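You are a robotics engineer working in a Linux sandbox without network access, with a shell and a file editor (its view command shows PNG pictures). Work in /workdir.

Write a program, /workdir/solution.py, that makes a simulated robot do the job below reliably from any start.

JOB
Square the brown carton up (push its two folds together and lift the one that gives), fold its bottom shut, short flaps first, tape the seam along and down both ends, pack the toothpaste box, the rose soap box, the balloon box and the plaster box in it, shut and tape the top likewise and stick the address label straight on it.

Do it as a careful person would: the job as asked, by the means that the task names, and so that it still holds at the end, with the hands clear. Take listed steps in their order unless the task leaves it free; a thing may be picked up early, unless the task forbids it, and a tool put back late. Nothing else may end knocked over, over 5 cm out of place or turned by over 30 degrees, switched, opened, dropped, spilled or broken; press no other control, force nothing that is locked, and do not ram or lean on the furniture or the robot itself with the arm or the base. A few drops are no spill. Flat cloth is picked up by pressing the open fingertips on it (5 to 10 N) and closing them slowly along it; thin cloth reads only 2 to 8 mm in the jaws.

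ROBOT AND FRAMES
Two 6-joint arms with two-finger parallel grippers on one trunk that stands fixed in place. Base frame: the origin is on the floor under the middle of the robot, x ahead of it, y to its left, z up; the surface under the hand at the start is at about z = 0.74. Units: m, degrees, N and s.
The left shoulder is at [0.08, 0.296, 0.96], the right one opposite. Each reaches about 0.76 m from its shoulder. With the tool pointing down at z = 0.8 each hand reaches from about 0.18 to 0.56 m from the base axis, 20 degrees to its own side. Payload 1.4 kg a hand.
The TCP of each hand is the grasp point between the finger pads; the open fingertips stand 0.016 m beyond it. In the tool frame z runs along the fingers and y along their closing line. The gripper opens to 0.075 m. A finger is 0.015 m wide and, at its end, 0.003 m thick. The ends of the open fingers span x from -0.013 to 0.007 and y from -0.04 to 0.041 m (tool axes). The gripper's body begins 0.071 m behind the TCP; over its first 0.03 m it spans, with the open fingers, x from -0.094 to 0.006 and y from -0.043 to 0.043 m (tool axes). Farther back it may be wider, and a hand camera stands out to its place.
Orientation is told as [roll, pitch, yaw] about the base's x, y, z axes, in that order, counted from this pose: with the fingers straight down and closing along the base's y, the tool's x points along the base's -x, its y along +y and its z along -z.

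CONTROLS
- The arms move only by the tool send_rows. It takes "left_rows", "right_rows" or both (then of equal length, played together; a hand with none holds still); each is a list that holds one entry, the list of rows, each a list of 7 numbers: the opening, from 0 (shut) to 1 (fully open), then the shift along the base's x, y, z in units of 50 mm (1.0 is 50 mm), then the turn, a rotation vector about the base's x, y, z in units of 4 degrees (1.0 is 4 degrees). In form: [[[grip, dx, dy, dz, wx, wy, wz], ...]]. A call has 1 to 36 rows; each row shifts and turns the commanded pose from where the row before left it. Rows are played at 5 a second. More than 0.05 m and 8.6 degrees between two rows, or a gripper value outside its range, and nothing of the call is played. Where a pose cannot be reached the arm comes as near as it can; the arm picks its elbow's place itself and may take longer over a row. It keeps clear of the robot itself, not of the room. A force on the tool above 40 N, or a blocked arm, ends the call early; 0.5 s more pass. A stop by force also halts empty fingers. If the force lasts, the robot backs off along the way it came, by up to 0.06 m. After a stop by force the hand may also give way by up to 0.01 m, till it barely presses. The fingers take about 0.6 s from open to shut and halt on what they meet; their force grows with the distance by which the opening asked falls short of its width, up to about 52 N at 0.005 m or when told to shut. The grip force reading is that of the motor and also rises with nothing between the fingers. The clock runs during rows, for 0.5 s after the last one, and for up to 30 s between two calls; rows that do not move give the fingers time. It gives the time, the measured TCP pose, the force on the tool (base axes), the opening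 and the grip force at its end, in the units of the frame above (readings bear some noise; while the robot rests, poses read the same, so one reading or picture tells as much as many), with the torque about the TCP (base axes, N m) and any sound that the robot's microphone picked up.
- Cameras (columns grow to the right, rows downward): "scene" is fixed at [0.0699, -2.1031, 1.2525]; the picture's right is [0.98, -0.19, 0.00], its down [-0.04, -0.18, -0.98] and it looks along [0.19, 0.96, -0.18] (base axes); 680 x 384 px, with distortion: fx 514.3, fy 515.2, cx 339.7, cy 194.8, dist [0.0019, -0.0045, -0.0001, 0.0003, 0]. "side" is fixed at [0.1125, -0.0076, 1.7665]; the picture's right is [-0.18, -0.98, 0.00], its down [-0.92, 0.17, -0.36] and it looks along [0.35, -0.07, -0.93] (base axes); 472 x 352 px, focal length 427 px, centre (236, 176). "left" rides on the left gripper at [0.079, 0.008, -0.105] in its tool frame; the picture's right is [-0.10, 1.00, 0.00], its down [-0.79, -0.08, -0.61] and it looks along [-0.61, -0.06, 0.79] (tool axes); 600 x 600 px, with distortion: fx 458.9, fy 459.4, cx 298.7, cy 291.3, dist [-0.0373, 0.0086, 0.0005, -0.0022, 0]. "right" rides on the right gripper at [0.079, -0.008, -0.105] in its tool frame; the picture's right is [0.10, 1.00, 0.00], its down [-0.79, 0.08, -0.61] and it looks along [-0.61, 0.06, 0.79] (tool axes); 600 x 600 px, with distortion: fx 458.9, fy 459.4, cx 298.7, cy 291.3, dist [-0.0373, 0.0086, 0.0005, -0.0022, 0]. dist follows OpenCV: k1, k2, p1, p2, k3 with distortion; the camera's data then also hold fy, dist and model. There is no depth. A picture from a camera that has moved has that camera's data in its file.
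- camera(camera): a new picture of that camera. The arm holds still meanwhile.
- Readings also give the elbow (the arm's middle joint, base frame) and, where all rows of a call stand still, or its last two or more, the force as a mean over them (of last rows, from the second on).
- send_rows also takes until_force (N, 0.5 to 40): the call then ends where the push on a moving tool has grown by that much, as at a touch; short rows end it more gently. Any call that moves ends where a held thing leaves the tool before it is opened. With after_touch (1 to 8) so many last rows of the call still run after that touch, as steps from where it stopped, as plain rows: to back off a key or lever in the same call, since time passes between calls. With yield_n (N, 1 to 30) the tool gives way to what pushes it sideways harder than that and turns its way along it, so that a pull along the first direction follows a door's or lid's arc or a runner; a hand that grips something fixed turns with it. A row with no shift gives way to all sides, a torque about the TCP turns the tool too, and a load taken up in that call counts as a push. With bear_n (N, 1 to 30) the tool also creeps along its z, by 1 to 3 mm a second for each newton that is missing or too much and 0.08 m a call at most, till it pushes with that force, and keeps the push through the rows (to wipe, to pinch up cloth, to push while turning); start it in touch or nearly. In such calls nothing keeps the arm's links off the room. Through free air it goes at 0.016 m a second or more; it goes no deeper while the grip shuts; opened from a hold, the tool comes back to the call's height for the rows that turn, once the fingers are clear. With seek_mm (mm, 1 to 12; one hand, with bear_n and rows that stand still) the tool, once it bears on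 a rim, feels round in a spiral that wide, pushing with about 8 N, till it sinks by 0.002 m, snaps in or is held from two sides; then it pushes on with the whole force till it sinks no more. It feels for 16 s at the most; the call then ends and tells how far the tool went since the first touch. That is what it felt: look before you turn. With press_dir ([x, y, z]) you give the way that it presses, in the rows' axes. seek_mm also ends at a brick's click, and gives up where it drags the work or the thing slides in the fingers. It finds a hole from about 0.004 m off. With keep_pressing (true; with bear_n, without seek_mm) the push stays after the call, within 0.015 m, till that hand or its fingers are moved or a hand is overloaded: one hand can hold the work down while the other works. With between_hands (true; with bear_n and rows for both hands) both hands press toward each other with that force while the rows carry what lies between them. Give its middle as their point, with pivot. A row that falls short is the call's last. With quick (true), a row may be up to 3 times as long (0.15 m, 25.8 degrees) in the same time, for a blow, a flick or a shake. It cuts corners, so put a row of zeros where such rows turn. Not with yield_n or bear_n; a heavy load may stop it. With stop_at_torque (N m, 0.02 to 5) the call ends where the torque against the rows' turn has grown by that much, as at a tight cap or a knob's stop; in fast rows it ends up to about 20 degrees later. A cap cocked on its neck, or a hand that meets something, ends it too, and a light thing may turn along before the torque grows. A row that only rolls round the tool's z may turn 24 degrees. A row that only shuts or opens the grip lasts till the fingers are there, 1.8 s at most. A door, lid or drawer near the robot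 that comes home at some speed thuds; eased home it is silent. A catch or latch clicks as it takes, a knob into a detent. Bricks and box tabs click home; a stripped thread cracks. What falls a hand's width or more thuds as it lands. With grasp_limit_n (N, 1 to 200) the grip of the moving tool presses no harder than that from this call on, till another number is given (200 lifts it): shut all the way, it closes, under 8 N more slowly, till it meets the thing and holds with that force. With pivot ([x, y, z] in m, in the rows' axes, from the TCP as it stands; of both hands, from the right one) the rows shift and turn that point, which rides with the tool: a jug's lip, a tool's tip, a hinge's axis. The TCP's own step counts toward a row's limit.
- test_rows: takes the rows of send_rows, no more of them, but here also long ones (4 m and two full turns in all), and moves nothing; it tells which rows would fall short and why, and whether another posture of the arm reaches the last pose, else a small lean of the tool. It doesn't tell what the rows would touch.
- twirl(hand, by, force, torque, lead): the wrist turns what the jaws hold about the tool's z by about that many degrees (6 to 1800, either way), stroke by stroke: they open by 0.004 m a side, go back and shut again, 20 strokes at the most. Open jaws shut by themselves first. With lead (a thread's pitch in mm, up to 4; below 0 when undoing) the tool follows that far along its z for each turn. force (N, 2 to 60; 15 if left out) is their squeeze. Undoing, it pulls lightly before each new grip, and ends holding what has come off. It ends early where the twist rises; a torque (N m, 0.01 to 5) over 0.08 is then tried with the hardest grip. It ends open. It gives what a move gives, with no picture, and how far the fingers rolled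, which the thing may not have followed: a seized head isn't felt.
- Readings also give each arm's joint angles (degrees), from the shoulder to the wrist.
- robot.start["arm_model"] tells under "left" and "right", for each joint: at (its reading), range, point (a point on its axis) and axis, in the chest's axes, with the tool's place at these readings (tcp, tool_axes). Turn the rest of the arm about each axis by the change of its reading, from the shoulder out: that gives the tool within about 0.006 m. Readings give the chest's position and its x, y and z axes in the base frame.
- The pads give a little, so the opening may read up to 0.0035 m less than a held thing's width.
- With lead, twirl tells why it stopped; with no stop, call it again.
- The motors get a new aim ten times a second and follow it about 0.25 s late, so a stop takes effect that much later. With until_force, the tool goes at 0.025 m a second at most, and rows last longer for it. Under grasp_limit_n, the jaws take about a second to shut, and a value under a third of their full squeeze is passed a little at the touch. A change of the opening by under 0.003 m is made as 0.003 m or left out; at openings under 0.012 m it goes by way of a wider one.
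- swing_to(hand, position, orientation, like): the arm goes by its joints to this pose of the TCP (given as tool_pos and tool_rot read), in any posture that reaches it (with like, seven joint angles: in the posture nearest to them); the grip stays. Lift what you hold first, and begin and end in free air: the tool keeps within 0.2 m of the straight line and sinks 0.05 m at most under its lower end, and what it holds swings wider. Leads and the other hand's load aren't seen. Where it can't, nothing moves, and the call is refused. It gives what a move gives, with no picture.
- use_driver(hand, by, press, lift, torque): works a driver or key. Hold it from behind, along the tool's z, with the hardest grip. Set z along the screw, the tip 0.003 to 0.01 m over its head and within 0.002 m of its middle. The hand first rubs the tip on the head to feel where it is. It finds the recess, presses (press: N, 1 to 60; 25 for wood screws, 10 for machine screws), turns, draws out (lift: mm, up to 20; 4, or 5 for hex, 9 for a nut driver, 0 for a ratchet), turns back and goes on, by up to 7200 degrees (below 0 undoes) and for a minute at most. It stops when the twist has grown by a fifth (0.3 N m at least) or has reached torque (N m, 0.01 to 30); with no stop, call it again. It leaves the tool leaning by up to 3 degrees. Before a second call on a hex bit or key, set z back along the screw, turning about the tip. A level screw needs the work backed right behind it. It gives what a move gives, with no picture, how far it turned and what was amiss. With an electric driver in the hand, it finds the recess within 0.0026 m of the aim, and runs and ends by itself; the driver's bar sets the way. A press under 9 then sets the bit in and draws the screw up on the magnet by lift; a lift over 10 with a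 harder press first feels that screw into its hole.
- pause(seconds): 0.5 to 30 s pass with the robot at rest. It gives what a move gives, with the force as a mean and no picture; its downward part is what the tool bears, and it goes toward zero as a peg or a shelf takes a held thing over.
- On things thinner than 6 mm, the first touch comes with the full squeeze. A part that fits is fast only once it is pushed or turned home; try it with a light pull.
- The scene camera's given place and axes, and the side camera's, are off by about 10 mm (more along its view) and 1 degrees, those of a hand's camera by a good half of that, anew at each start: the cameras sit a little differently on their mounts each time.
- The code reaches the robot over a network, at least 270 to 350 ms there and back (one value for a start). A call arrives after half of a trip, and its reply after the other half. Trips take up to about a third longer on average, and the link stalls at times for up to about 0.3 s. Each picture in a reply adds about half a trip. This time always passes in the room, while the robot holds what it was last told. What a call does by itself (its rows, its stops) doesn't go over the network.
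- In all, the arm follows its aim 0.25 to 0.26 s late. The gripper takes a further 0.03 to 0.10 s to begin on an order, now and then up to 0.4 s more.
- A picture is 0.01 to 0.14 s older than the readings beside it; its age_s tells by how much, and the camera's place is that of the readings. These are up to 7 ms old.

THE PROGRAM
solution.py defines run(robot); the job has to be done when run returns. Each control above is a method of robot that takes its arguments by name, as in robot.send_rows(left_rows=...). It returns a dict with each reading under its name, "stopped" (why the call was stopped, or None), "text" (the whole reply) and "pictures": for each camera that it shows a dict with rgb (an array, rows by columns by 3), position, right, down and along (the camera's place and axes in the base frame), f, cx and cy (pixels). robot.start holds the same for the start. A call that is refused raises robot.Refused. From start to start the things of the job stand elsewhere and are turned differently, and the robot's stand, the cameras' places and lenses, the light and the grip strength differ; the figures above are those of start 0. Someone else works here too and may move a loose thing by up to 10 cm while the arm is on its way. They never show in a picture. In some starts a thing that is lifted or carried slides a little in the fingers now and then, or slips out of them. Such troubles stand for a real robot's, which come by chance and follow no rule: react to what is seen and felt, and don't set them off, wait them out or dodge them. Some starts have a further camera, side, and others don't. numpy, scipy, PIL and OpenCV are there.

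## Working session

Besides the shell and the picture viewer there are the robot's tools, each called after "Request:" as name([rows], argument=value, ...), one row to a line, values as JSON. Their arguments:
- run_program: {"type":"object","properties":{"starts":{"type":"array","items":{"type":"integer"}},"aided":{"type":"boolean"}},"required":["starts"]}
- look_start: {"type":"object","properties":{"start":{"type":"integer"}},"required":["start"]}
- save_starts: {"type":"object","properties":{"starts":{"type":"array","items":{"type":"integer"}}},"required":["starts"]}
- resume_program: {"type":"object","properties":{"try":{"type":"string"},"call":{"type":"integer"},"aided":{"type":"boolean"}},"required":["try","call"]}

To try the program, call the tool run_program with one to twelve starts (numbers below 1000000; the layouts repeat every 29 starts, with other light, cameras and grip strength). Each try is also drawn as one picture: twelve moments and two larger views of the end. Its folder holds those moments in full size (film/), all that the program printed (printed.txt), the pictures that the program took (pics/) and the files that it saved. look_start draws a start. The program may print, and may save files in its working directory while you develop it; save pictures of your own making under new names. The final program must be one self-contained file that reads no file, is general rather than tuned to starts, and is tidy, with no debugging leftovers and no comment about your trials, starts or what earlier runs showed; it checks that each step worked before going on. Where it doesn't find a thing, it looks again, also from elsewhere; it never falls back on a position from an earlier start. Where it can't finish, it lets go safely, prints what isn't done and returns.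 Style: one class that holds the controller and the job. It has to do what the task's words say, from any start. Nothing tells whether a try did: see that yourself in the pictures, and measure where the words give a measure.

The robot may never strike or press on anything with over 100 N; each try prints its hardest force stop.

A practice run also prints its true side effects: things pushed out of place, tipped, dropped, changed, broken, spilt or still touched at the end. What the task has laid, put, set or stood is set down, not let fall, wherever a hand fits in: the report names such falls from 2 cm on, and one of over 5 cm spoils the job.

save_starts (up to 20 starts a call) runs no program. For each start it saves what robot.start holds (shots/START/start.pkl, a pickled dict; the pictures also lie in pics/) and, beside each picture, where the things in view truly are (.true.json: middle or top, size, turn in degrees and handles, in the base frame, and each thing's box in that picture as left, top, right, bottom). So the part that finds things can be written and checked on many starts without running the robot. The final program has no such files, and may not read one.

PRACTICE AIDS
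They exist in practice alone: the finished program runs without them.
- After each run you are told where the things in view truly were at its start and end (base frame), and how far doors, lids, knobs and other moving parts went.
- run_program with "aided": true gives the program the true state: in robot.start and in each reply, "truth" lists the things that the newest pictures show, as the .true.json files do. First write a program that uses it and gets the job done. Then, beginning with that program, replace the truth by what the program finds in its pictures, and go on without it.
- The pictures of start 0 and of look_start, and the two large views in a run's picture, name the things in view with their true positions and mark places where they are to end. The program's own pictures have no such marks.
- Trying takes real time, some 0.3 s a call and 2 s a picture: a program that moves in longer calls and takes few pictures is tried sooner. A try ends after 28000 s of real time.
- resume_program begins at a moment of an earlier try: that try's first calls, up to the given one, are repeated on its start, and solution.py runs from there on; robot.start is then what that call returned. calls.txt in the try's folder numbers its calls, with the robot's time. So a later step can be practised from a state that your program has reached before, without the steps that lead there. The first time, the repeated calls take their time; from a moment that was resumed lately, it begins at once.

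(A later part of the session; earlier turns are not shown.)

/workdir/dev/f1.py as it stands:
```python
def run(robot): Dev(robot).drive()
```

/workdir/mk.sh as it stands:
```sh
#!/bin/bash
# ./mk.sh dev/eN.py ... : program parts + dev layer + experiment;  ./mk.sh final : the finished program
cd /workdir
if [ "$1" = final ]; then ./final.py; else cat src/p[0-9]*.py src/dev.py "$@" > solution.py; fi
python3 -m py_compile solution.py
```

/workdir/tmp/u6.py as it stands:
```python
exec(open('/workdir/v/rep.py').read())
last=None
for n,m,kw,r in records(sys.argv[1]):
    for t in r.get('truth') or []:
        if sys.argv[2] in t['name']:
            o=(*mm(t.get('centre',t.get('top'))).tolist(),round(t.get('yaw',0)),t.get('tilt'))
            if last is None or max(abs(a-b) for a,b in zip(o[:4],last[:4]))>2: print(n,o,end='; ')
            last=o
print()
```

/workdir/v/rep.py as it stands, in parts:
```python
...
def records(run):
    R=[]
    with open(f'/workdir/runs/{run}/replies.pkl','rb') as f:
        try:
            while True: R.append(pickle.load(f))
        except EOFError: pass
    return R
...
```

View /workdir/runs/095_start1016/film.png

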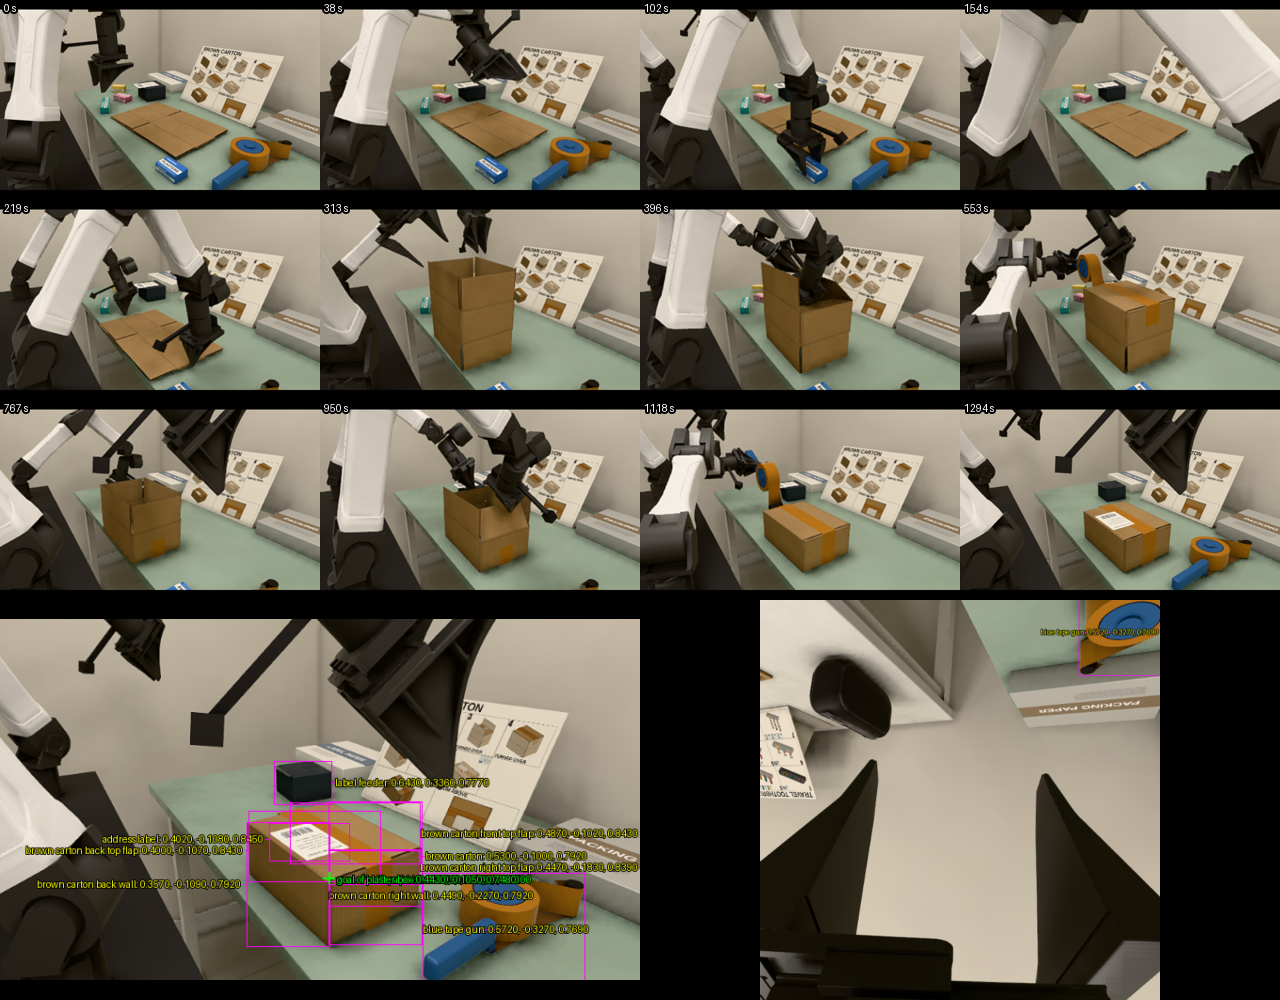

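```bash
cd /workdir && cp solution.py old/final_095.py && ls runs/095_start1016 runs/095_start1016/film
```

```text
runs/095_start1016:
calls.txt
film
film.png
pics
printed.txt
solution.py

runs/095_start1016/film:
00_0s.png
01_38s.png
02_102s.png
03_154s.png
04_219s.png
05_313s.png
06_396s.png
07_553s.png
08_767s.png
09_950s.png
10_1118s.png
11_1294s.png
```

```bash
cd /workdir && ./mk.sh dev/f1.py
```

```text
(no output)
```

Request:
run_program(starts=[62,63,64,66,70,71,72,77,78,84], aided=true)

```text
start 62: the program ran to its end; ended at 1600 s after 695 calls; force stops 0; side effects: none; picture: runs/096_start62/film.png
truly, at the start (base frame, m): brown carton middle [0.394, 0.038, 0.742], turned -64.0 degrees; toothpaste box middle [0.337, 0.421, 0.756], turned -96.0 degrees; brown carton inside top [0.354, 0.019, 0.828], turned -64.0 degrees; rose soap box middle [0.345, 0.218, 0.755], turned 1.0 degrees; balloon box middle [0.452, 0.486, 0.758], turned 155.0 degrees; plaster box middle [0.321, -0.291, 0.753], turned -101.0 degrees; address label middle [0.483, 0.313, 0.815], turned -83.0 degrees; label feeder middle [0.509, 0.316, 0.777], turned -83.0 degrees; brown carton left top flap middle [0.459, 0.11, 0.749], turned to 0.0 degrees (shut 90.0, open 0.0); brown carton right bottom flap middle [0.404, -0.185, 0.745], turned to -0.0 degrees (shut 90.0, open 0.0); brown carton left wall middle [0.378, 0.07, 0.749], turned to 2.0 degrees (shut 90.0, open 0.0); blue tape gun middle [0.514, -0.283, 0.769], turned 8.0 degrees; brown carton back bottom flap middle [0.385, -0.156, 0.752], turned to 0.0 degrees (shut 90.0, open 0.0); brown carton left bottom flap middle [0.298, 0.03, 0.749], turned to 0.0 degrees (shut 90.0, open 0.0);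 brown carton front top flap middle [0.478, 0.08, 0.742], turned to 0.0 degrees (shut 90.0, open 0.0); brown carton front bottom flap middle [0.31, -0.003, 0.742], turned to 0.0 degrees (shut 90.0, open 0.0)
truly, at the end (base frame, m): brown carton middle [0.547, -0.037, 0.792], turned -85.0 degrees; address label middle [0.424, -0.052, 0.846], turned -175.0 degrees; label feeder middle [0.509, 0.316, 0.777], turned -83.0 degrees; blue tape gun middle [0.517, -0.281, 0.769], turned 8.0 degrees; brown carton right top flap middle [0.466, -0.124, 0.839], turned to 90.0 degrees (shut 90.0, open 0.0); brown carton right wall middle [0.47, -0.167, 0.792], turned to 89.0 degrees (shut 90.0, open 0.0); brown carton back top flap middle [0.417, -0.05, 0.843], turned to 90.3 degrees (shut 90.0, open 0.0)
truly, parts that move: brown carton left top flap turns from 90 (shut) to 0 (open) degrees: 0 at the start, 0 to 132.4 on the way, 90 at the end; brown carton right bottom flap turns from 90 (shut) to 0 (open) degrees: -0 at the start, -0.1 to 130.2 on the way, 89.7 at the end; brown carton left wall turns from 90 (shut) to 0 (open) degrees: 2 at the start, 2 to 135 on the way, 89 at the end; brown carton back bottom flap turns from 90 (shut) to 0 (open) degrees: 0 at the start, -9.7 to 90.3 on the way, 90 at the end; brown carton left bottom flap turns from 90 (shut) to 0 (open) degrees: 0 at the start, 0 to 128.3 on the way, 89.7 at the end; brown carton front top flap turns from 90 (shut) to 0 (open) degrees: 0 at the start, -1 to 90.3 on the way, 90.2 at the end; brown carton front bottom flap turns from 90 (shut) to 0 (open) degrees: 0 at the start, -0.9 to 90.3 on the way, 90 at the end; brown carton back top flap turns from 90 (shut) to 0 (open) degrees: 0 at the start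, -5 to 90.3 on the way, 90.3 at the end
done

start 63: the program ran to its end; ended at 1350 s after 584 calls; force stops 0; side effects: none; picture: runs/096_start63/film.png
truly, at the start (base frame, m): brown carton middle [0.405, 0.155, 0.742], turned -103.0 degrees; toothpaste box middle [0.286, 0.405, 0.756], turned -92.0 degrees; brown carton inside top [0.362, 0.165, 0.828], turned -103.0 degrees; rose soap box middle [0.376, 0.393, 0.755], turned 177.0 degrees; balloon box middle [0.361, 0.525, 0.758], turned 101.0 degrees; plaster box middle [0.3, -0.2, 0.753], turned -98.0 degrees; address label middle [0.523, 0.413, 0.815], turned -62.0 degrees; brown carton back bottom flap middle [0.276, 0.011, 0.752], turned to 0.0 degrees (shut 90.0, open 0.0); brown carton right bottom flap middle [0.272, -0.025, 0.745], turned to -0.0 degrees (shut 90.0, open 0.0); brown carton back wall middle [0.367, -0.011, 0.752], turned to 178.0 degrees (shut 90.0, open 0.0); brown carton right wall middle [0.359, -0.045, 0.745], turned to 2.0 degrees (shut 90.0, open 0.0); brown carton front bottom flap middle [0.314, 0.176, 0.742], turned to 0.0 degrees (shut 90.0, open 0.0); brown carton back top flap middle [0.459, -0.032, 0.752], turned to 0.0 degrees (shut 90.0, open 0.0); brown carton right top flap middle [0.447, -0.065, 0.745], turned to -0.0 degrees (shut 90.0, open 0.0); brown carton left bottom flap middle [0.326, 0.209, 0.749], turned to 0.0 degrees (shut 90.0, open 0.0); label feeder middle [0.546, 0.425, 0.777], turned -62.0 degrees
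truly, at the end (base frame, m): brown carton middle [0.543, -0.034, 0.792], turned -86.0 degrees; address label middle [0.421, -0.04, 0.845], turned -175.0 degrees; blue tape gun middle [0.434, -0.259, 0.769], turned -3.0 degrees; label feeder middle [0.546, 0.425, 0.777], turned -62.0 degrees; brown carton right top flap middle [0.462, -0.119, 0.839], turned to 90.0 degrees (shut 90.0, open 0.0); brown carton right wall middle [0.465, -0.163, 0.792], turned to 89.3 degrees (shut 90.0, open 0.0); brown carton back top flap middle [0.413, -0.045, 0.843], turned to 90.3 degrees (shut 90.0, open 0.0)
truly, parts that move: brown carton back bottom flap turns from 90 (shut) to 0 (open) degrees: 0 at the start, -6.7 to 90.3 on the way, 90 at the end; brown carton right bottom flap turns from 90 (shut) to 0 (open) degrees: -0 at the start, -0.1 to 131.8 on the way, 89.7 at the end; brown carton back wall turns from 90 (shut) to 0 (open) degrees: 178 at the start, 45 to 178 on the way, 90.7 at the end; brown carton right wall turns from 90 (shut) to 0 (open) degrees: 2 at the start, 2 to 135 on the way, 89.3 at the end; brown carton front bottom flap turns from 90 (shut) to 0 (open) degrees: 0 at the start, -1.4 to 90.3 on the way, 90 at the end; brown carton back top flap turns from 90 (shut) to 0 (open) degrees: 0 at the start, -1 to 90.3 on the way, 90.3 at the end; brown carton right top flap turns from 90 (shut) to 0 (open) degrees: -0 at the start, -0 to 103.5 on the way, 90 at the end; brown carton left bottom flap turns from 90 (shut) to 0 (open) degrees: 0 at the start, 0 to 130.4 on the way, 89.7 at the end
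done

start 64: the program ran to its end; ended at 1381 s after 583 calls; force stops 0; side effects: none; picture: runs/096_start64/film.png
truly, at the start (base frame, m): brown carton middle [0.45, 0.145, 0.742], turned -90.0 degrees; toothpaste box middle [0.296, 0.422, 0.756], turned 78.0 degrees; brown carton inside top [0.405, 0.145, 0.828], turned -90.0 degrees; rose soap box middle [0.41, 0.345, 0.755], turned -93.0 degrees; balloon box middle [0.415, 0.499, 0.758], turned -8.0 degrees; plaster box middle [0.335, -0.22, 0.753], turned -93.0 degrees; address label middle [0.535, 0.39, 0.815], turned -90.0 degrees; brown carton back bottom flap middle [0.356, -0.025, 0.752], turned to 0.0 degrees (shut 90.0, open 0.0); brown carton right bottom flap middle [0.36, -0.06, 0.745], turned to -0.0 degrees (shut 90.0, open 0.0); brown carton front bottom flap middle [0.356, 0.145, 0.742], turned to 0.0 degrees (shut 90.0, open 0.0); brown carton back wall middle [0.45, -0.025, 0.752], turned to 178.0 degrees (shut 90.0, open 0.0); brown carton left bottom flap middle [0.36, 0.18, 0.749], turned to 0.0 degrees (shut 90.0, open 0.0); label feeder middle [0.561, 0.39, 0.777], turned -90.0 degrees; brown carton right wall middle [0.45, -0.06, 0.745], turned to 2.0 degrees (shut 90.0, open 0.0); brown carton left wall middle [0.45, 0.18, 0.749], turned to 2.0 degrees (shut 90.0, open 0.0); brown carton left top flap middle [0.54, 0.18, 0.749], turned to 0.0 degrees (shut 90.0, open 0.0)
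truly, at the end (base frame, m): brown carton middle [0.55, -0.042, 0.792], turned -86.0 degrees; address label middle [0.424, -0.053, 0.845], turned -175.0 degrees; label feeder middle [0.561, 0.39, 0.777], turned -90.0 degrees; blue tape gun middle [0.491, -0.29, 0.769], turned 10.0 degrees; brown carton right top flap middle [0.469, -0.128, 0.839], turned to 90.0 degrees (shut 90.0, open 0.0); brown carton right wall middle [0.472, -0.171, 0.792], turned to 89.5 degrees (shut 90.0, open 0.0); brown carton back top flap middle [0.42, -0.053, 0.843], turned to 90.3 degrees (shut 90.0, open 0.0)
truly, parts that move: brown carton back bottom flap turns from 90 (shut) to 0 (open) degrees: 0 at the start, -6.7 to 90.3 on the way, 90 at the end; brown carton right bottom flap turns from 90 (shut) to 0 (open) degrees: -0 at the start, -0.1 to 130.6 on the way, 89.7 at the end; brown carton front bottom flap turns from 90 (shut) to 0 (open) degrees: 0 at the start, -0.7 to 90.3 on the way, 90 at the end; brown carton back wall turns from 90 (shut) to 0 (open) degrees: 178 at the start, 45 to 178 on the way, 90.5 at the end; brown carton left bottom flap turns from 90 (shut) to 0 (open) degrees: 0 at the start, 0 to 128.4 on the way, 89.7 at the end; brown carton right wall turns from 90 (shut) to 0 (open) degrees: 2 at the start, 2 to 135 on the way, 89.5 at the end; brown carton left wall turns from 90 (shut) to 0 (open) degrees: 2 at the start, 2 to 135 on the way, 89.5 at the end; brown carton left top flap turns from 90 (shut) to 0 (open) degrees: 0 at the start, 0 to 130.7 on the way, 90 at the end
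done

start 66: the program ran to its end; ended at 1456 s after 625 calls; force stops 0; side effects: none; picture: runs/096_start66/film.png
truly, at the start (base frame, m): brown carton middle [0.444, 0.017, 0.742], turned -82.0 degrees; toothpaste box middle [0.446, 0.279, 0.756], turned -99.0 degrees; brown carton inside top [0.4, 0.011, 0.828], turned -82.0 degrees; rose soap box middle [0.543, 0.25, 0.755], turned -103.0 degrees; balloon box middle [0.565, 0.457, 0.758], turned -58.0 degrees; plaster box middle [0.425, -0.32, 0.753], turned -87.0 degrees; address label middle [0.648, 0.271, 0.815], turned -83.0 degrees; brown carton front bottom flap middle [0.351, 0.004, 0.742], turned to 0.0 degrees (shut 90.0, open 0.0); brown carton left bottom flap middle [0.35, 0.039, 0.749], turned to 0.0 degrees (shut 90.0, open 0.0); brown carton back bottom flap middle [0.375, -0.164, 0.752], turned to 0.0 degrees (shut 90.0, open 0.0); brown carton left wall middle [0.439, 0.052, 0.749], turned to 2.0 degrees (shut 90.0, open 0.0); brown carton right bottom flap middle [0.384, -0.198, 0.745], turned to -0.0 degrees (shut 90.0, open 0.0); brown carton back wall middle [0.468, -0.151, 0.752], turned to 178.0 degrees (shut 90.0, open 0.0); brown carton right wall middle [0.473, -0.186, 0.745], turned to 2.0 degrees (shut 90.0, open 0.0); brown carton left top flap middle [0.528, 0.065, 0.749], turned to 0.0 degrees (shut 90.0, open 0.0); brown carton front top flap middle [0.537, 0.031, 0.742], turned to 0.0 degrees (shut 90.0, open 0.0)
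truly, at the end (base frame, m): brown carton middle [0.541, -0.097, 0.792], turned -88.0 degrees; address label middle [0.416, -0.099, 0.845], turned -176.0 degrees; brown carton right top flap middle [0.457, -0.181, 0.839], turned to 90.0 degrees (shut 90.0, open 0.0); brown carton right wall middle [0.459, -0.224, 0.792], turned to 89.0 degrees (shut 90.0, open 0.0); blue tape gun middle [0.556, -0.423, 0.769], turned 12.0 degrees; brown carton back top flap middle [0.411, -0.105, 0.843], turned to 90.3 degrees (shut 90.0, open 0.0); brown carton back wall middle [0.367, -0.107, 0.792], turned to 91.0 degrees (shut 90.0, open 0.0); brown carton front top flap middle [0.498, -0.099, 0.843], turned to 90.2 degrees (shut 90.0, open 0.0)
truly, parts that move: brown carton front bottom flap turns from 90 (shut) to 0 (open) degrees: 0 at the start, 0 to 90.3 on the way, 90 at the end; brown carton left bottom flap turns from 90 (shut) to 0 (open) degrees: 0 at the start, 0 to 129.8 on the way, 89.7 at the end; brown carton back bottom flap turns from 90 (shut) to 0 (open) degrees: 0 at the start, -9.7 to 90.3 on the way, 90 at the end; brown carton left wall turns from 90 (shut) to 0 (open) degrees: 2 at the start, 2 to 135 on the way, 89 at the end; brown carton right bottom flap turns from 90 (shut) to 0 (open) degrees: -0 at the start, -0.2 to 130.8 on the way, 89.7 at the end; brown carton back wall turns from 90 (shut) to 0 (open) degrees: 178 at the start, 45 to 178 on the way, 91 at the end; brown carton right wall turns from 90 (shut) to 0 (open) degrees: 2 at the start, 2 to 135 on the way, 89 at the end; brown carton left top flap turns from 90 (shut) to 0 (open) degrees: 0 at the start, 0 to 133.1 on the way, 90 at the end
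done

start 70: the program ran to its end; ended at 1563 s after 679 calls; force stops 0; side effects: none; picture: runs/096_start70/film.png
truly, at the start (base frame, m): brown carton middle [0.482, 0.014, 0.742], turned -73.0 degrees; toothpaste box middle [0.404, 0.384, 0.756], turned -63.0 degrees; brown carton inside top [0.439, 0.001, 0.828], turned -73.0 degrees; rose soap box middle [0.416, 0.255, 0.755], turned -99.0 degrees; balloon box middle [0.322, 0.194, 0.758], turned -31.0 degrees; plaster box middle [0.38, -0.291, 0.753], turned -79.0 degrees; address label middle [0.586, 0.279, 0.815], turned -104.0 degrees; brown carton left bottom flap middle [0.386, 0.022, 0.749], turned to 0.0 degrees (shut 90.0, open 0.0); brown carton front bottom flap middle [0.392, -0.013, 0.742], turned to 0.0 degrees (shut 90.0, open 0.0); brown carton back bottom flap middle [0.442, -0.176, 0.752], turned to 0.0 degrees (shut 90.0, open 0.0); brown carton left wall middle [0.472, 0.048, 0.749], turned to 2.0 degrees (shut 90.0, open 0.0); brown carton right bottom flap middle [0.456, -0.208, 0.745], turned to -0.0 degrees (shut 90.0, open 0.0); brown carton back wall middle [0.532, -0.148, 0.752], turned to 178.0 degrees (shut 90.0, open 0.0); brown carton left top flap middle [0.558, 0.074, 0.749], turned to 0.0 degrees (shut 90.0, open 0.0); brown carton front top flap middle [0.572, 0.042, 0.742], turned to 0.0 degrees (shut 90.0, open 0.0); brown carton back top flap middle [0.621, -0.121, 0.752], turned to 0.0 degrees (shut 90.0, open 0.0)
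truly, at the end (base frame, m): address label middle [0.407, -0.114, 0.845], turned -179.0 degrees; brown carton right top flap middle [0.447, -0.191, 0.839], turned to 90.0 degrees (shut 90.0, open 0.0); brown carton right wall middle [0.449, -0.234, 0.792], turned to 89.0 degrees (shut 90.0, open 0.0); blue tape gun middle [0.482, -0.351, 0.769], turned 14.0 degrees; brown carton back top flap middle [0.402, -0.114, 0.843], turned to 90.3 degrees (shut 90.0, open 0.0); brown carton back wall middle [0.359, -0.115, 0.792], turned to 91.0 degrees (shut 90.0, open 0.0); brown carton front top flap middle [0.49, -0.11, 0.843], turned to 90.2 degrees (shut 90.0, open 0.0); label feeder middle [0.612, 0.273, 0.777], turned -104.0 degrees
truly, parts that move: brown carton left bottom flap turns from 90 (shut) to 0 (open) degrees: 0 at the start, 0 to 131.4 on the way, 89.7 at the end; brown carton front bottom flap turns from 90 (shut) to 0 (open) degrees: 0 at the start, 0 to 90.3 on the way, 90 at the end; brown carton back bottom flap turns from 90 (shut) to 0 (open) degrees: 0 at the start, -6.6 to 90.2 on the way, 90 at the end; brown carton left wall turns from 90 (shut) to 0 (open) degrees: 2 at the start, 2 to 135 on the way, 89 at the end; brown carton right bottom flap turns from 90 (shut) to 0 (open) degrees: -0 at the start, -0.1 to 132.9 on the way, 89.7 at the end; brown carton back wall turns from 90 (shut) to 0 (open) degrees: 178 at the start, 45 to 178 on the way, 91 at the end; brown carton left top flap turns from 90 (shut) to 0 (open) degrees: 0 at the start, 0 to 131.4 on the way, 90 at the end; brown carton front top flap turns from 90 (shut) to 0 (open) degrees: 0 at the start, -1.2 to 90.3 on the way, 90.2 at the end
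done

start 71: the program ran to its end; ended at 1419 s after 594 calls; force stops 0; side effects: none; picture: runs/096_start71/film.png
truly, at the start (base frame, m): brown carton middle [0.42, -0.024, 0.742], turned -73.0 degrees; toothpaste box middle [0.369, 0.267, 0.756], turned 5.0 degrees; brown carton inside top [0.378, -0.037, 0.828], turned -73.0 degrees; rose soap box middle [0.38, 0.18, 0.755], turned -104.0 degrees; balloon box middle [0.411, 0.372, 0.758], turned 79.0 degrees; plaster box middle [0.323, -0.38, 0.753], turned -73.0 degrees; address label middle [0.605, 0.196, 0.815], turned -119.0 degrees; brown carton left bottom flap middle [0.324, -0.017, 0.749], turned to 0.0 degrees (shut 90.0, open 0.0); brown carton front bottom flap middle [0.331, -0.052, 0.742], turned to 0.0 degrees (shut 90.0, open 0.0); brown carton left wall middle [0.41, 0.01, 0.749], turned to 2.0 degrees (shut 90.0, open 0.0); brown carton back bottom flap middle [0.381, -0.214, 0.752], turned to 0.0 degrees (shut 90.0, open 0.0); brown carton back wall middle [0.471, -0.186, 0.752], turned to 178.0 degrees (shut 90.0, open 0.0); brown carton right bottom flap middle [0.395, -0.246, 0.745], turned to -0.0 degrees (shut 90.0, open 0.0); brown carton left top flap middle [0.496, 0.036, 0.749], turned to 0.0 degrees (shut 90.0, open 0.0); brown carton front top flap middle [0.51, 0.004, 0.742], turned to 0.0 degrees (shut 90.0, open 0.0); brown carton right wall middle [0.481, -0.22, 0.745], turned to 2.0 degrees (shut 90.0, open 0.0)
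truly, at the end (base frame, m): brown carton middle [0.543, -0.112, 0.792], turned -88.0 degrees; address label middle [0.417, -0.118, 0.846], turned -178.0 degrees; brown carton right top flap middle [0.458, -0.195, 0.839], turned to 90.0 degrees (shut 90.0, open 0.0); brown carton right wall middle [0.46, -0.238, 0.792], turned to 89.4 degrees (shut 90.0, open 0.0); blue tape gun middle [0.543, -0.39, 0.769], turned 4.0 degrees; brown carton back top flap middle [0.413, -0.118, 0.843], turned to 90.3 degrees (shut 90.0, open 0.0); brown carton back wall middle [0.369, -0.12, 0.792], turned to 90.6 degrees (shut 90.0, open 0.0); brown carton front top flap middle [0.5, -0.114, 0.843], turned to 90.2 degrees (shut 90.0, open 0.0)
truly, parts that move: brown carton left bottom flap turns from 90 (shut) to 0 (open) degrees: 0 at the start, 0 to 128.1 on the way, 89.7 at the end; brown carton front bottom flap turns from 90 (shut) to 0 (open) degrees: 0 at the start, -0.1 to 90.3 on the way, 90 at the end; brown carton left wall turns from 90 (shut) to 0 (open) degrees: 2 at the start, 2 to 135 on the way, 89.4 at the end; brown carton back bottom flap turns from 90 (shut) to 0 (open) degrees: 0 at the start, -6.5 to 90.3 on the way, 90 at the end; brown carton back wall turns from 90 (shut) to 0 (open) degrees: 178 at the start, 45 to 178 on the way, 90.6 at the end; brown carton right bottom flap turns from 90 (shut) to 0 (open) degrees: -0 at the start, -0.1 to 132.9 on the way, 89.7 at the end; brown carton left top flap turns from 90 (shut) to 0 (open) degrees: 0 at the start, 0 to 130.6 on the way, 90 at the end; brown carton front top flap turns from 90 (shut) to 0 (open) degrees: 0 at the start, -1 to 90.3 on the way, 90.2 at the end
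done

start 72: the program ran to its end; ended at 1387 s after 624 calls; force stops 0; side effects: none; picture: runs/096_start72/film.png
truly, at the start (base frame, m): brown carton middle [0.445, 0.116, 0.742], turned -95.0 degrees; toothpaste box middle [0.283, 0.354, 0.756], turned -90.0 degrees; brown carton inside top [0.401, 0.12, 0.828], turned -95.0 degrees; rose soap box middle [0.363, 0.302, 0.755], turned -176.0 degrees; balloon box middle [0.361, 0.451, 0.758], turned 78.0 degrees; plaster box middle [0.328, -0.231, 0.753], turned -86.0 degrees; address label middle [0.49, 0.421, 0.815], turned -97.0 degrees; blue tape gun middle [0.461, -0.275, 0.769], turned 0.0 degrees; brown carton left bottom flap middle [0.359, 0.159, 0.749], turned to 0.0 degrees (shut 90.0, open 0.0); brown carton front bottom flap middle [0.352, 0.125, 0.742], turned to 0.0 degrees (shut 90.0, open 0.0); label feeder middle [0.516, 0.419, 0.777], turned -97.0 degrees; brown carton left wall middle [0.449, 0.151, 0.749], turned to 2.0 degrees (shut 90.0, open 0.0); brown carton right bottom flap middle [0.336, -0.08, 0.745], turned to -0.0 degrees (shut 90.0, open 0.0); brown carton right wall middle [0.426, -0.088, 0.745], turned to 2.0 degrees (shut 90.0, open 0.0); brown carton back bottom flap middle [0.336, -0.044, 0.752], turned to 0.0 degrees (shut 90.0, open 0.0); brown carton back wall middle [0.429, -0.053, 0.752], turned to 178.0 degrees (shut 90.0, open 0.0)
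truly, at the end (base frame, m): address label middle [0.417, -0.041, 0.845], turned -175.0 degrees; label feeder middle [0.516, 0.419, 0.777], turned -97.0 degrees; blue tape gun middle [0.464, -0.275, 0.769], turned 1.0 degrees; brown carton right top flap middle [0.463, -0.12, 0.839], turned to 90.0 degrees (shut 90.0, open 0.0); brown carton right wall middle [0.467, -0.163, 0.792], turned to 89.9 degrees (shut 90.0, open 0.0); brown carton back top flap middle [0.413, -0.045, 0.843], turned to 90.3 degrees (shut 90.0, open 0.0)
truly, parts that move: brown carton left bottom flap turns from 90 (shut) to 0 (open) degrees: 0 at the start, 0 to 131.2 on the way, 89.7 at the end; brown carton front bottom flap turns from 90 (shut) to 0 (open) degrees: 0 at the start, 0 to 90.3 on the way, 90 at the end; brown carton left wall turns from 90 (shut) to 0 (open) degrees: 2 at the start, 2 to 135 on the way, 89.9 at the end; brown carton right bottom flap turns from 90 (shut) to 0 (open) degrees: -0 at the start, -0.1 to 132.6 on the way, 89.7 at the end; brown carton right wall turns from 90 (shut) to 0 (open) degrees: 2 at the start, 2 to 135 on the way, 89.9 at the end; brown carton back bottom flap turns from 90 (shut) to 0 (open) degrees: 0 at the start, -7 to 90.3 on the way, 90 at the end; brown carton back wall turns from 90 (shut) to 0 (open) degrees: 178 at the start, 45 to 178 on the way, 90.1 at the end; brown carton left top flap turns from 90 (shut) to 0 (open) degrees: 0 at the start, 0 to 131.9 on the way, 90 at the end
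done

start 77: the program ran to its end; ended at 1457 s after 617 calls; force stops 0; side effects: none; picture: runs/096_start77/film.png
truly, at the start (base frame, m): brown carton middle [0.469, -0.003, 0.742], turned -70.0 degrees; toothpaste box middle [0.395, 0.281, 0.756], turned 82.0 degrees; brown carton inside top [0.427, -0.018, 0.828], turned -70.0 degrees; rose soap box middle [0.488, 0.216, 0.755], turned -89.0 degrees; balloon box middle [0.496, 0.38, 0.758], turned 58.0 degrees; plaster box middle [0.404, -0.343, 0.753], turned -90.0 degrees; address label middle [0.651, 0.255, 0.815], turned -116.0 degrees; brown carton left bottom flap middle [0.373, 0.0, 0.749], turned to 0.0 degrees (shut 90.0, open 0.0); brown carton front bottom flap middle [0.381, -0.035, 0.742], turned to 0.0 degrees (shut 90.0, open 0.0); brown carton left wall middle [0.457, 0.03, 0.749], turned to 2.0 degrees (shut 90.0, open 0.0); brown carton left top flap middle [0.542, 0.061, 0.749], turned to 0.0 degrees (shut 90.0, open 0.0); brown carton back bottom flap middle [0.439, -0.194, 0.752], turned to 0.0 degrees (shut 90.0, open 0.0); brown carton right bottom flap middle [0.454, -0.226, 0.745], turned to -0.0 degrees (shut 90.0, open 0.0); brown carton front top flap middle [0.558, 0.029, 0.742], turned to 0.0 degrees (shut 90.0, open 0.0); brown carton back wall middle [0.527, -0.163, 0.752], turned to 178.0 degrees (shut 90.0, open 0.0); label feeder middle [0.675, 0.244, 0.777], turned -116.0 degrees
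truly, at the end (base frame, m): brown carton middle [0.539, -0.064, 0.792], turned -82.0 degrees; toothpaste box middle [0.489, -0.089, 0.763], turned -84.0 degrees; brown carton inside top [0.453, -0.076, 0.748], turned -82.0 degrees; balloon box middle [0.455, -0.126, 0.796], turned -85.0 degrees; address label middle [0.651, 0.255, 0.815], turned -116.0 degrees; blue tape gun middle [0.489, -0.53, 0.789], turned 100.0 degrees; brown carton right top flap middle [0.464, -0.155, 0.841], turned to 87.9 degrees (shut 90.0, open 0.0); brown carton right wall middle [0.47, -0.198, 0.792], turned to 89.3 degrees (shut 90.0, open 0.0); brown carton back top flap middle [0.401, -0.085, 0.87], turned to 52.2 degrees (shut 90.0, open 0.0); brown carton back wall middle [0.368, -0.09, 0.792], turned to 90.7 degrees (shut 90.0, open 0.0); brown carton front top flap middle [0.506, -0.068, 0.87], turned to 50.8 degrees (shut 90.0, open 0.0)
truly, parts that move: brown carton left bottom flap turns from 90 (shut) to 0 (open) degrees: 0 at the start, 0 to 131.4 on the way, 89.7 at the end; brown carton front bottom flap turns from 90 (shut) to 0 (open) degrees: 0 at the start, -1 to 90.3 on the way, 90 at the end; brown carton left wall turns from 90 (shut) to 0 (open) degrees: 2 at the start, 2 to 135 on the way, 89.3 at the end; brown carton left top flap turns from 90 (shut) to 0 (open) degrees: 0 at the start, 0 to 133.2 on the way, 87.9 at the end; brown carton back bottom flap turns from 90 (shut) to 0 (open) degrees: 0 at the start, -8.7 to 90.3 on the way, 90 at the end; brown carton right bottom flap turns from 90 (shut) to 0 (open) degrees: -0 at the start, -0.2 to 130.9 on the way, 89.7 at the end; brown carton front top flap turns from 90 (shut) to 0 (open) degrees: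 0 at the start, -1.2 to 90.3 on the way, 50.8 at the end; brown carton back wall turns from 90 (shut) to 0 (open) degrees: 178 at the start, 45 to 178 on the way, 90.7 at the end
gave up: tape the top

start 78: the program ran to its end; ended at 1490 s after 666 calls; force stops 0; side effects: none; picture: runs/096_start78/film.png
truly, at the start (base frame, m): brown carton middle [0.522, 0.073, 0.742], turned -96.0 degrees; toothpaste box middle [0.454, 0.426, 0.756], turned -92.0 degrees; brown carton inside top [0.477, 0.078, 0.828], turned -96.0 degrees; rose soap box middle [0.356, 0.263, 0.755], turned -94.0 degrees; balloon box middle [0.352, 0.421, 0.758], turned -65.0 degrees; plaster box middle [0.323, -0.295, 0.753], turned -102.0 degrees; address label middle [0.556, 0.299, 0.815], turned -56.0 degrees; brown carton back bottom flap middle [0.411, -0.086, 0.752], turned to 0.0 degrees (shut 90.0, open 0.0); brown carton right bottom flap middle [0.411, -0.121, 0.745], turned to -0.0 degrees (shut 90.0, open 0.0); brown carton front bottom flap middle [0.428, 0.083, 0.742], turned to 0.0 degrees (shut 90.0, open 0.0); brown carton left bottom flap middle [0.436, 0.118, 0.749], turned to 0.0 degrees (shut 90.0, open 0.0); brown carton back wall middle [0.504, -0.096, 0.752], turned to 178.0 degrees (shut 90.0, open 0.0); brown carton right wall middle [0.501, -0.131, 0.745], turned to 2.0 degrees (shut 90.0, open 0.0); label feeder middle [0.577, 0.313, 0.777], turned -56.0 degrees; brown carton left wall middle [0.525, 0.108, 0.749], turned to 2.0 degrees (shut 90.0, open 0.0); brown carton back top flap middle [0.598, -0.105, 0.752], turned to 0.0 degrees (shut 90.0, open 0.0)
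truly, at the end (base frame, m): address label middle [0.43, -0.081, 0.845], turned -175.0 degrees; blue tape gun middle [0.503, -0.298, 0.769], turned 3.0 degrees; brown carton right top flap middle [0.477, -0.158, 0.839], turned to 90.0 degrees (shut 90.0, open 0.0); brown carton right wall middle [0.481, -0.201, 0.792], turned to 89.8 degrees (shut 90.0, open 0.0); label feeder middle [0.577, 0.313, 0.777], turned -56.0 degrees; brown carton back top flap middle [0.427, -0.084, 0.843], turned to 90.3 degrees (shut 90.0, open 0.0); brown carton back wall middle [0.384, -0.088, 0.792], turned to 90.2 degrees (shut 90.0, open 0.0); brown carton front top flap middle [0.514, -0.076, 0.843], turned to 90.2 degrees (shut 90.0, open 0.0)
truly, parts that move: brown carton back bottom flap turns from 90 (shut) to 0 (open) degrees: 0 at the start, -7 to 90.3 on the way, 90 at the end; brown carton right bottom flap turns from 90 (shut) to 0 (open) degrees: -0 at the start, -0.1 to 129.9 on the way, 89.7 at the end; brown carton front bottom flap turns from 90 (shut) to 0 (open) degrees: 0 at the start, -0.5 to 90.3 on the way, 90 at the end; brown carton left bottom flap turns from 90 (shut) to 0 (open) degrees: 0 at the start, 0 to 129.8 on the way, 89.7 at the end; brown carton back wall turns from 90 (shut) to 0 (open) degrees: 178 at the start, 45 to 178 on the way, 90.2 at the end; brown carton right wall turns from 90 (shut) to 0 (open) degrees: 2 at the start, 2 to 135 on the way, 89.8 at the end; brown carton left wall turns from 90 (shut) to 0 (open) degrees: 2 at the start, 2 to 135 on the way, 89.8 at the end; brown carton back top flap turns from 90 (shut) to 0 (open) degrees: 0 at the start, -1.6 to 90.3 on the way, 90.3 at the end
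done

start 84: the program ran to its end; ended at 1439 s after 600 calls; force stops 0; side effects: none; picture: runs/096_start84/film.png
truly, at the start (base frame, m): brown carton middle [0.52, -0.018, 0.742], turned -97.0 degrees; toothpaste box middle [0.38, 0.24, 0.756], turned -87.0 degrees; brown carton inside top [0.476, -0.012, 0.828], turned -97.0 degrees; rose soap box middle [0.459, 0.203, 0.755], turned 80.0 degrees; balloon box middle [0.52, 0.356, 0.758], turned 15.0 degrees; plaster box middle [0.385, -0.37, 0.753], turned -93.0 degrees; address label middle [0.585, 0.24, 0.815], turned -90.0 degrees; brown carton back bottom flap middle [0.406, -0.175, 0.752], turned to 0.0 degrees (shut 90.0, open 0.0); brown carton front bottom flap middle [0.427, -0.006, 0.742], turned to 0.0 degrees (shut 90.0, open 0.0); brown carton right bottom flap middle [0.406, -0.21, 0.745], turned to -0.0 degrees (shut 90.0, open 0.0); brown carton left bottom flap middle [0.435, 0.028, 0.749], turned to 0.0 degrees (shut 90.0, open 0.0); brown carton back wall middle [0.499, -0.186, 0.752], turned to 178.0 degrees (shut 90.0, open 0.0); brown carton right wall middle [0.495, -0.221, 0.745], turned to 2.0 degrees (shut 90.0, open 0.0); brown carton left wall middle [0.524, 0.017, 0.749], turned to 2.0 degrees (shut 90.0, open 0.0); brown carton back top flap middle [0.592, -0.198, 0.752], turned to 0.0 degrees (shut 90.0, open 0.0)
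truly, at the end (base frame, m): brown carton middle [0.538, -0.101, 0.792], turned -88.0 degrees; address label middle [0.412, -0.104, 0.845], turned -178.0 degrees; brown carton right top flap middle [0.453, -0.183, 0.839], turned to 90.0 degrees (shut 90.0, open 0.0); brown carton right wall middle [0.455, -0.226, 0.792], turned to 89.1 degrees (shut 90.0, open 0.0); blue tape gun middle [0.538, -0.441, 0.769], turned 9.0 degrees; brown carton back top flap middle [0.408, -0.107, 0.843], turned to 90.3 degrees (shut 90.0, open 0.0); brown carton back wall middle [0.365, -0.108, 0.792], turned to 90.9 degrees (shut 90.0, open 0.0); brown carton front top flap middle [0.495, -0.102, 0.843], turned to 90.2 degrees (shut 90.0, open 0.0); label feeder middle [0.611, 0.24, 0.777], turned -90.0 degrees
truly, parts that move: brown carton back bottom flap turns from 90 (shut) to 0 (open) degrees: 0 at the start, -7.5 to 90.3 on the way, 90 at the end; brown carton front bottom flap turns from 90 (shut) to 0 (open) degrees: 0 at the start, -1.3 to 90.3 on the way, 90 at the end; brown carton right bottom flap turns from 90 (shut) to 0 (open) degrees: -0 at the start, -0.1 to 133.2 on the way, 89.7 at the end; brown carton left bottom flap turns from 90 (shut) to 0 (open) degrees: 0 at the start, 0 to 129 on the way, 89.7 at the end; brown carton back wall turns from 90 (shut) to 0 (open) degrees: 178 at the start, 45 to 178 on the way, 90.9 at the end; brown carton right wall turns from 90 (shut) to 0 (open) degrees: 2 at the start, 2 to 135 on the way, 89.1 at the end; brown carton left wall turns from 90 (shut) to 0 (open) degrees: 2 at the start, 2 to 135 on the way, 89.1 at the end; brown carton back top flap turns from 90 (shut) to 0 (open) degrees: 0 at the start, -4.9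 to 90.3 on the way, 90.3 at the end
done
```

```bash
cd /workdir; grep -H "Trying\|STOP" runs/096_start*/log.txt | cut -c10-150; sed -n '/== 12/,$p' runs/096_start77/log.txt | grep -v " carton \[" | cut -c1-150 | head -40; python3 tmp/u6.py 096_start77 "blue tape gun" | tail -c 600
```

```text
start66/log.txt:   STOP #202 stopped in row 4 (right hand): the held thing left the tool; the commanded pose is now the measured one
start66/log.txt:Trying to tape the bottom: stopped in row 4 (right hand): the held thing left the tool; the commanded pose is now the measure
start72/log.txt:   STOP #596 stopped in row 12 (right hand): the held thing left the tool; the commanded pose is now the measured one
start72/log.txt:Trying to put the tape gun back: stopped in row 12 (right hand): the held thing left the tool; the commanded pose is now the 
start77/log.txt:   STOP #62 stopped in row 5 (right hand): the held thing left the tool; the commanded pose is now the measured one
start77/log.txt:Trying to make room: stopped in row 5 (right hand): the held thing left the tool; the commanded pose is now the measured one.
start77/log.txt:   STOP #83 stopped in row 6 (right hand): the held thing left the tool; the commanded pose is now the measured one
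start77/log.txt:Trying to make room: stopped in row 6 (right hand): the held thing left the tool; the commanded pose is now the measured one.
start77/log.txt:   STOP #509 stopped in row 30 (right hand): the held thing left the tool; the commanded pose is now the measured one
start77/log.txt:Trying to tape the top: stopped in row 30 (right hand): the held thing left the tool; the commanded pose is now the measured 
start77/log.txt:Trying to tape the top: the tape gun is not to be seen.
start77/log.txt:Trying to tape the top: the tape gun is not to be seen.
start77/log.txt:Trying to tape the top: the tape gun is not to be seen.
start78/log.txt:   STOP #520 stopped in row 2 (right hand): the arm was blocked (forearm on the robot's body); the commanded pose is now the 
start78/log.txt:Trying to tape the top: stopped in row 2 (right hand): the arm was blocked (forearm on the robot's body); the commanded pose 
start78/log.txt:   STOP #526 stopped in row 2 (right hand): the arm was blocked (arm near the robot's body); the commanded pose is now the me
start78/log.txt:Trying to back the right hand off: stopped in row 2 (right hand): the arm was blocked (arm near the robot's body); the comman
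start78/log.txt:   STOP #528 stopped in row 2 (right hand): the arm was blocked (arm near the robot's body); the commanded pose is now the me
start78/log.txt:Trying to get the hands clear: stopped in row 2 (right hand): the arm was blocked (arm near the robot's body); the commanded 
start78/log.txt:   STOP #534 stopped in row 2 (right hand): the arm was blocked (arm near the robot's body); the commanded pose is now the me
start78/log.txt:Trying to back the right hand off: stopped in row 2 (right hand): the arm was blocked (arm near the robot's body); the comman
start78/log.txt:   STOP #536 stopped in row 1 (right hand): the arm was blocked (arm near the robot's body); the commanded pose is now the me
start78/log.txt:Trying to get the hands clear: stopped in row 1 (right hand): the arm was blocked (arm near the robot's body); the commanded 
start78/log.txt:   STOP #542 stopped in row 2 (right hand): the arm was blocked (arm near the robot's body); the commanded pose is now the me
start78/log.txt:Trying to back the right hand off: stopped in row 2 (right hand): the arm was blocked (arm near the robot's body); the comman
start78/log.txt:   STOP #545 stopped in row 30 (right hand): the arm was blocked; the commanded pose is now the measured one
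start78/log.txt:Trying to get the hands clear: stopped in row 30 (right hand): the arm was blocked; the commanded pose is now the measured on
start78/log.txt:Trying to tape the top: an arm cannot get there.
start78/log.txt:Trying to back the right hand off: an arm cannot get there.
start78/log.txt:Trying to get the hands clear: an arm cannot get there.
start78/log.txt:Trying to back the right hand off: an arm cannot get there.
start78/log.txt:Trying to get the hands clear: an arm cannot get there.
start78/log.txt:Trying to back the right hand off: an arm cannot get there.
start78/log.txt:Trying to get the hands clear: an arm cannot get there.
start78/log.txt:Trying to tape the top: an arm cannot get there.
start78/log.txt:Trying to back the right hand off: an arm cannot get there.
start78/log.txt:Trying to get the hands clear: an arm cannot get there.
== 12 tape the top #495 t1172
   #497 tape gun [ 424 -622] 41 err [-3 -1]0.1 sd 0.3 0.2 n 137 ev 0.88
     form -1 [52 86 53 85] btf:52 fbf:90 ftf:51 ltf:88 rbf:90 rtf:88 rw:89
   #504 tape gun [ 423 -621] 40 err [-4  0]-0.8 sd 0.3 0.3 n 22 ev 1.00
   #504 confirm tape gun 0.99 22.0 [-1  1] -0.9
   STOP #509 stopped in row 30 (right hand): the held thing left the tool; the commanded pose is now the measured one
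Trying to tape the top: stopped in row 30 (right hand): the held thing left the tool; the commanded pose is now the measured one.
     play:540<play:1943<travel:645<lay_strip:1583<tape_seam:1653 #509
   #521 tape gun [ 509 -551] 78 err ? sd 0.7 0.8 n 61 ev 0.57
   #521 tape gun [ 507 -549] 104 err ? sd 0.8 0.7 n 62 ev 0.55
   #523 tape gun [ 509 -551] 78 err ? sd 0.6 0.6 n 81 ev 0.59
   #523 tape gun [ 507 -549] 104 err ? sd 0.7 0.5 n 75 ev 0.57
   #525 tape gun [ 509 -535] 80 err [19 -5]-20.1 sd 0.8 0.6 n 59 ev 0.58
   #525 tape gun [ 505 -537] 103 err [15 -7]2.8 sd 1.0 0.6 n 47 ev 0.53
   #527 tape gun [ 494 -535] 89 err [ 4 -5]-11.4 sd 0.9 0.7 n 42 ev 0.52
   #527 tape gun [ 516 -536] 98 err [26 -6]-2.4 sd 1.0 0.8 n 58 ev 0.59
   #529 tape gun [434  -9] 151 err ? sd 1.6 2.2 n 42 ev 0.82
   #529 tape gun [420 -29] 136 err ? sd 2.6 3.8 n 33 ev 0.89
   #531 tape gun [443 -17] 158 err ? sd 1.4 2.3 n 27 ev 0.52
   #531 tape gun [420 -21] 158 err ? sd 2.3 2.1 n 21 ev 0.56
   #533 tape gun [433 -16] 162 err ? sd 1.4 2.3 n 37 ev 0.67
   #533 tape gun [426 -36] 132 err ? sd 1.4 2.5 n 35 ev 0.53
   #535 tape gun [433 -17] 162 err [-57 513]61.7 sd 1.4 2.1 n 37 ev 0.65
   #535 tape gun [425 -39] 127 err [-65 491]27.0 sd 1.1 1.6 n 48 ev 0.54
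   #537 tape gun [456  -3] 48 err [-34 527]-52.3 sd 1.2 1.4 n 36 ev 0.54
   #539 tape gun [ 568 -403] 42 err [ 78 127]-57.6 sd 1.2 0.7 n 20 ev 0.44
   #541 tape gun [510 -10] 117 err [ 20 520]17.1 sd 1.9 2.9 n 40 ev 0.48
   #543 tape gun [ 483 -528] 92 err [-7  2]-8.4 sd 0.9 0.8 n 24 ev 0.49
   #545 tape gun [ 506 -550] 79 err [ 16 -20]-20.6 sd 1.8 1.2 n 29 ev 0.69
Trying to tape the top: the tape gun is not to be seen.
     find:850<carry_gun:1087<tape_seam:1644<guarded:1994<<lambda>:2002 #545
   !! #551 reach right -4 [ 211 -316 1079] [-49 -29 110  93  62  35]
   #556 tape gun [438  -6] 148 err ? sd 4.3 4.8 n 25 ev 0.57
   #556 tape gun [418 -29] 140 err ? sd 2.4 2.4 n 29 ev 0.61
   #558 tape gun [437 -10] 144 err ? sd 1.8 2.6 n 34 ev 0.60
   #558 tape gun [439   9] 172 err ? sd 1.7 2.7 n 31 ev 0.79
   #560 tape gun [436 -10] 145 err [-54 520]44.8 sd 1.7 2.6 n 32 ev 0.59
   #560 tape gun [423 -26] 111 err [-67 504]11.2 sd 1.8 2.4 n 33 ev 0.64
   >> #561 the left forearm leant on something, up to 20 N
   #562 tape gun [501 -16] 104 err [ 11 514]4.4 sd 2.0 2.7 n 43 ev 0.55
467, -134, 1091, -84, 91); 273 (458, -50, 1082, -85, 90); 275 (450, 30, 1065, -85, 90); 277 (445, 98, 1043, -86, 90); 279 (439, 161, 1024, -84, 91); 280 (437, 175, 988, -86, 90); 286 (436, 173, 984, -86, 89); 288 (435, 169, 985, -85, 89); 290 (435, 165, 989, -85, 89); 292 (437, 161, 979, -85, 90); 294 (438, 151, 964, -85, 90); 296 (441, 172, 974, -86, 90); 300 (444, 148, 1169, -76, 94); 302 (516, -479, 917, 106, 32); 303 (424, -620, 835, 40, 1); 304 (423, -618, 811, 40, 1); 305 (425, -620, 771, 40, 1); 508 (428, -621, 827, 41, 0); 509 (493, -527, 791, 100, 91); 510 (490, -530, 789, 100, 90); 
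```

```bash
cd /workdir && python3 - <<'EOF'
exec(open('/workdir/v/rep.py').read())
R=records('096_start77')
for n,m,kw,r in R:
    if n in (510,511,525):
        for t in r.get('truth') or []:
            if 'gun' in t['name']: print(n,m,kw.get('camera'),{k:v for k,v in t.items() if k!='box'})
EOF
ls runs/096_start77/pics | awk '{print}' | grep png | sed -n '/^5[0-2]/p' | tr '\n' ' '; cat tmp/pc.py; cat tmp/w3.py
```

```text
510 camera side {'name': 'blue tape gun', 'centre': [0.49, -0.53, 0.789], 'size': [0.307, 0.125, 0.058], 'yaw': 100.0, 'tilt': 90, 'foot_top_z': [0.676, 0.903], 'handles': [[0.507, -0.622, 0.772]]}
511 camera scene {'name': 'blue tape gun', 'centre': [0.49, -0.53, 0.789], 'size': [0.307, 0.125, 0.058], 'yaw': 100.0, 'tilt': 90, 'foot_top_z': [0.676, 0.903], 'handles': [[0.507, -0.622, 0.772]]}
525 camera right {'name': 'blue tape gun', 'centre': [0.49, -0.53, 0.789], 'size': [0.307, 0.125, 0.058], 'yaw': 100.0, 'tilt': 90, 'foot_top_z': [0.676, 0.903], 'handles': [[0.507, -0.622, 0.772]]}
503_right.png 510_right.png 512_left.png 515_left.png 516_right.png 522_side.png 529_side.png # python3 tmp/pc.py RUN n... : raw pictures of those calls -> tmp/m.png
import sys; A=sys.argv[1:]
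exec(open('/workdir/v/rep.py').read())
R=Replay(A[0]); ims=[]
for i,x in enumerate(R.R):
    if x[1]=='camera' and str(x[0]) in A[1:]:
        h=x[2]['camera']; im=R.picture(i)['pictures'][h]['rgb']; s=max(im.shape); im=np.rot90(im,2) if h in HANDS else im
        ims.append(np.pad(im,((0,s-im.shape[0]),(0,s-im.shape[1]),(0,0))))
sheet(ims,min(len(ims),4 if len(ims)!=6 else 3),500 if len(ims)<4 else 380)
exec(open('/workdir/v/rep.py').read())
import os,re
for d in sorted(glob.glob('runs/0[789]?_start*')):
    if not os.path.exists(d+'/state.pkl'): continue
    try: R=records(d[5:]); S=states(d[5:])
    except Exception as e: continue
    for j,(n,k,kw,r) in enumerate(R):
        if r.get('stopped') and 'left the tool' in r['stopped']:
            st=[x for x in S if x[1]<n]
            if not st: continue
            st=st[-1][0]; held=[(h,v) for h,v in st['held'].items() if v]
            if not held: continue
            h,v=held[0]; nm=TN.get(v.name,v.name); t=next((t for x in R[j+1:] for t in x[3].get('truth') or [] if t['name']==nm),None)
            T=pose(r[h+'_tool_pos'],Rotation.from_euler('xyz',r[h+'_tool_rot'],degrees=True).as_matrix()*(-1,1,-1))@v.pose
            print(d[5:],v.name[:5],st['stage'],f'#{n}',re.findall(r'row (\d+)',r['stopped'])[0],'/',len(kw.get(h+'_rows',[[]])[0]),'at',mm(T[:3,3]),'x',np.round(T[:3,0],1),'->',t and mm(t['centre']),t and t.get('tilt'),'table',mm([st['table'].near,st['table'].right]), 't%.0f'%r['clock'])
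```

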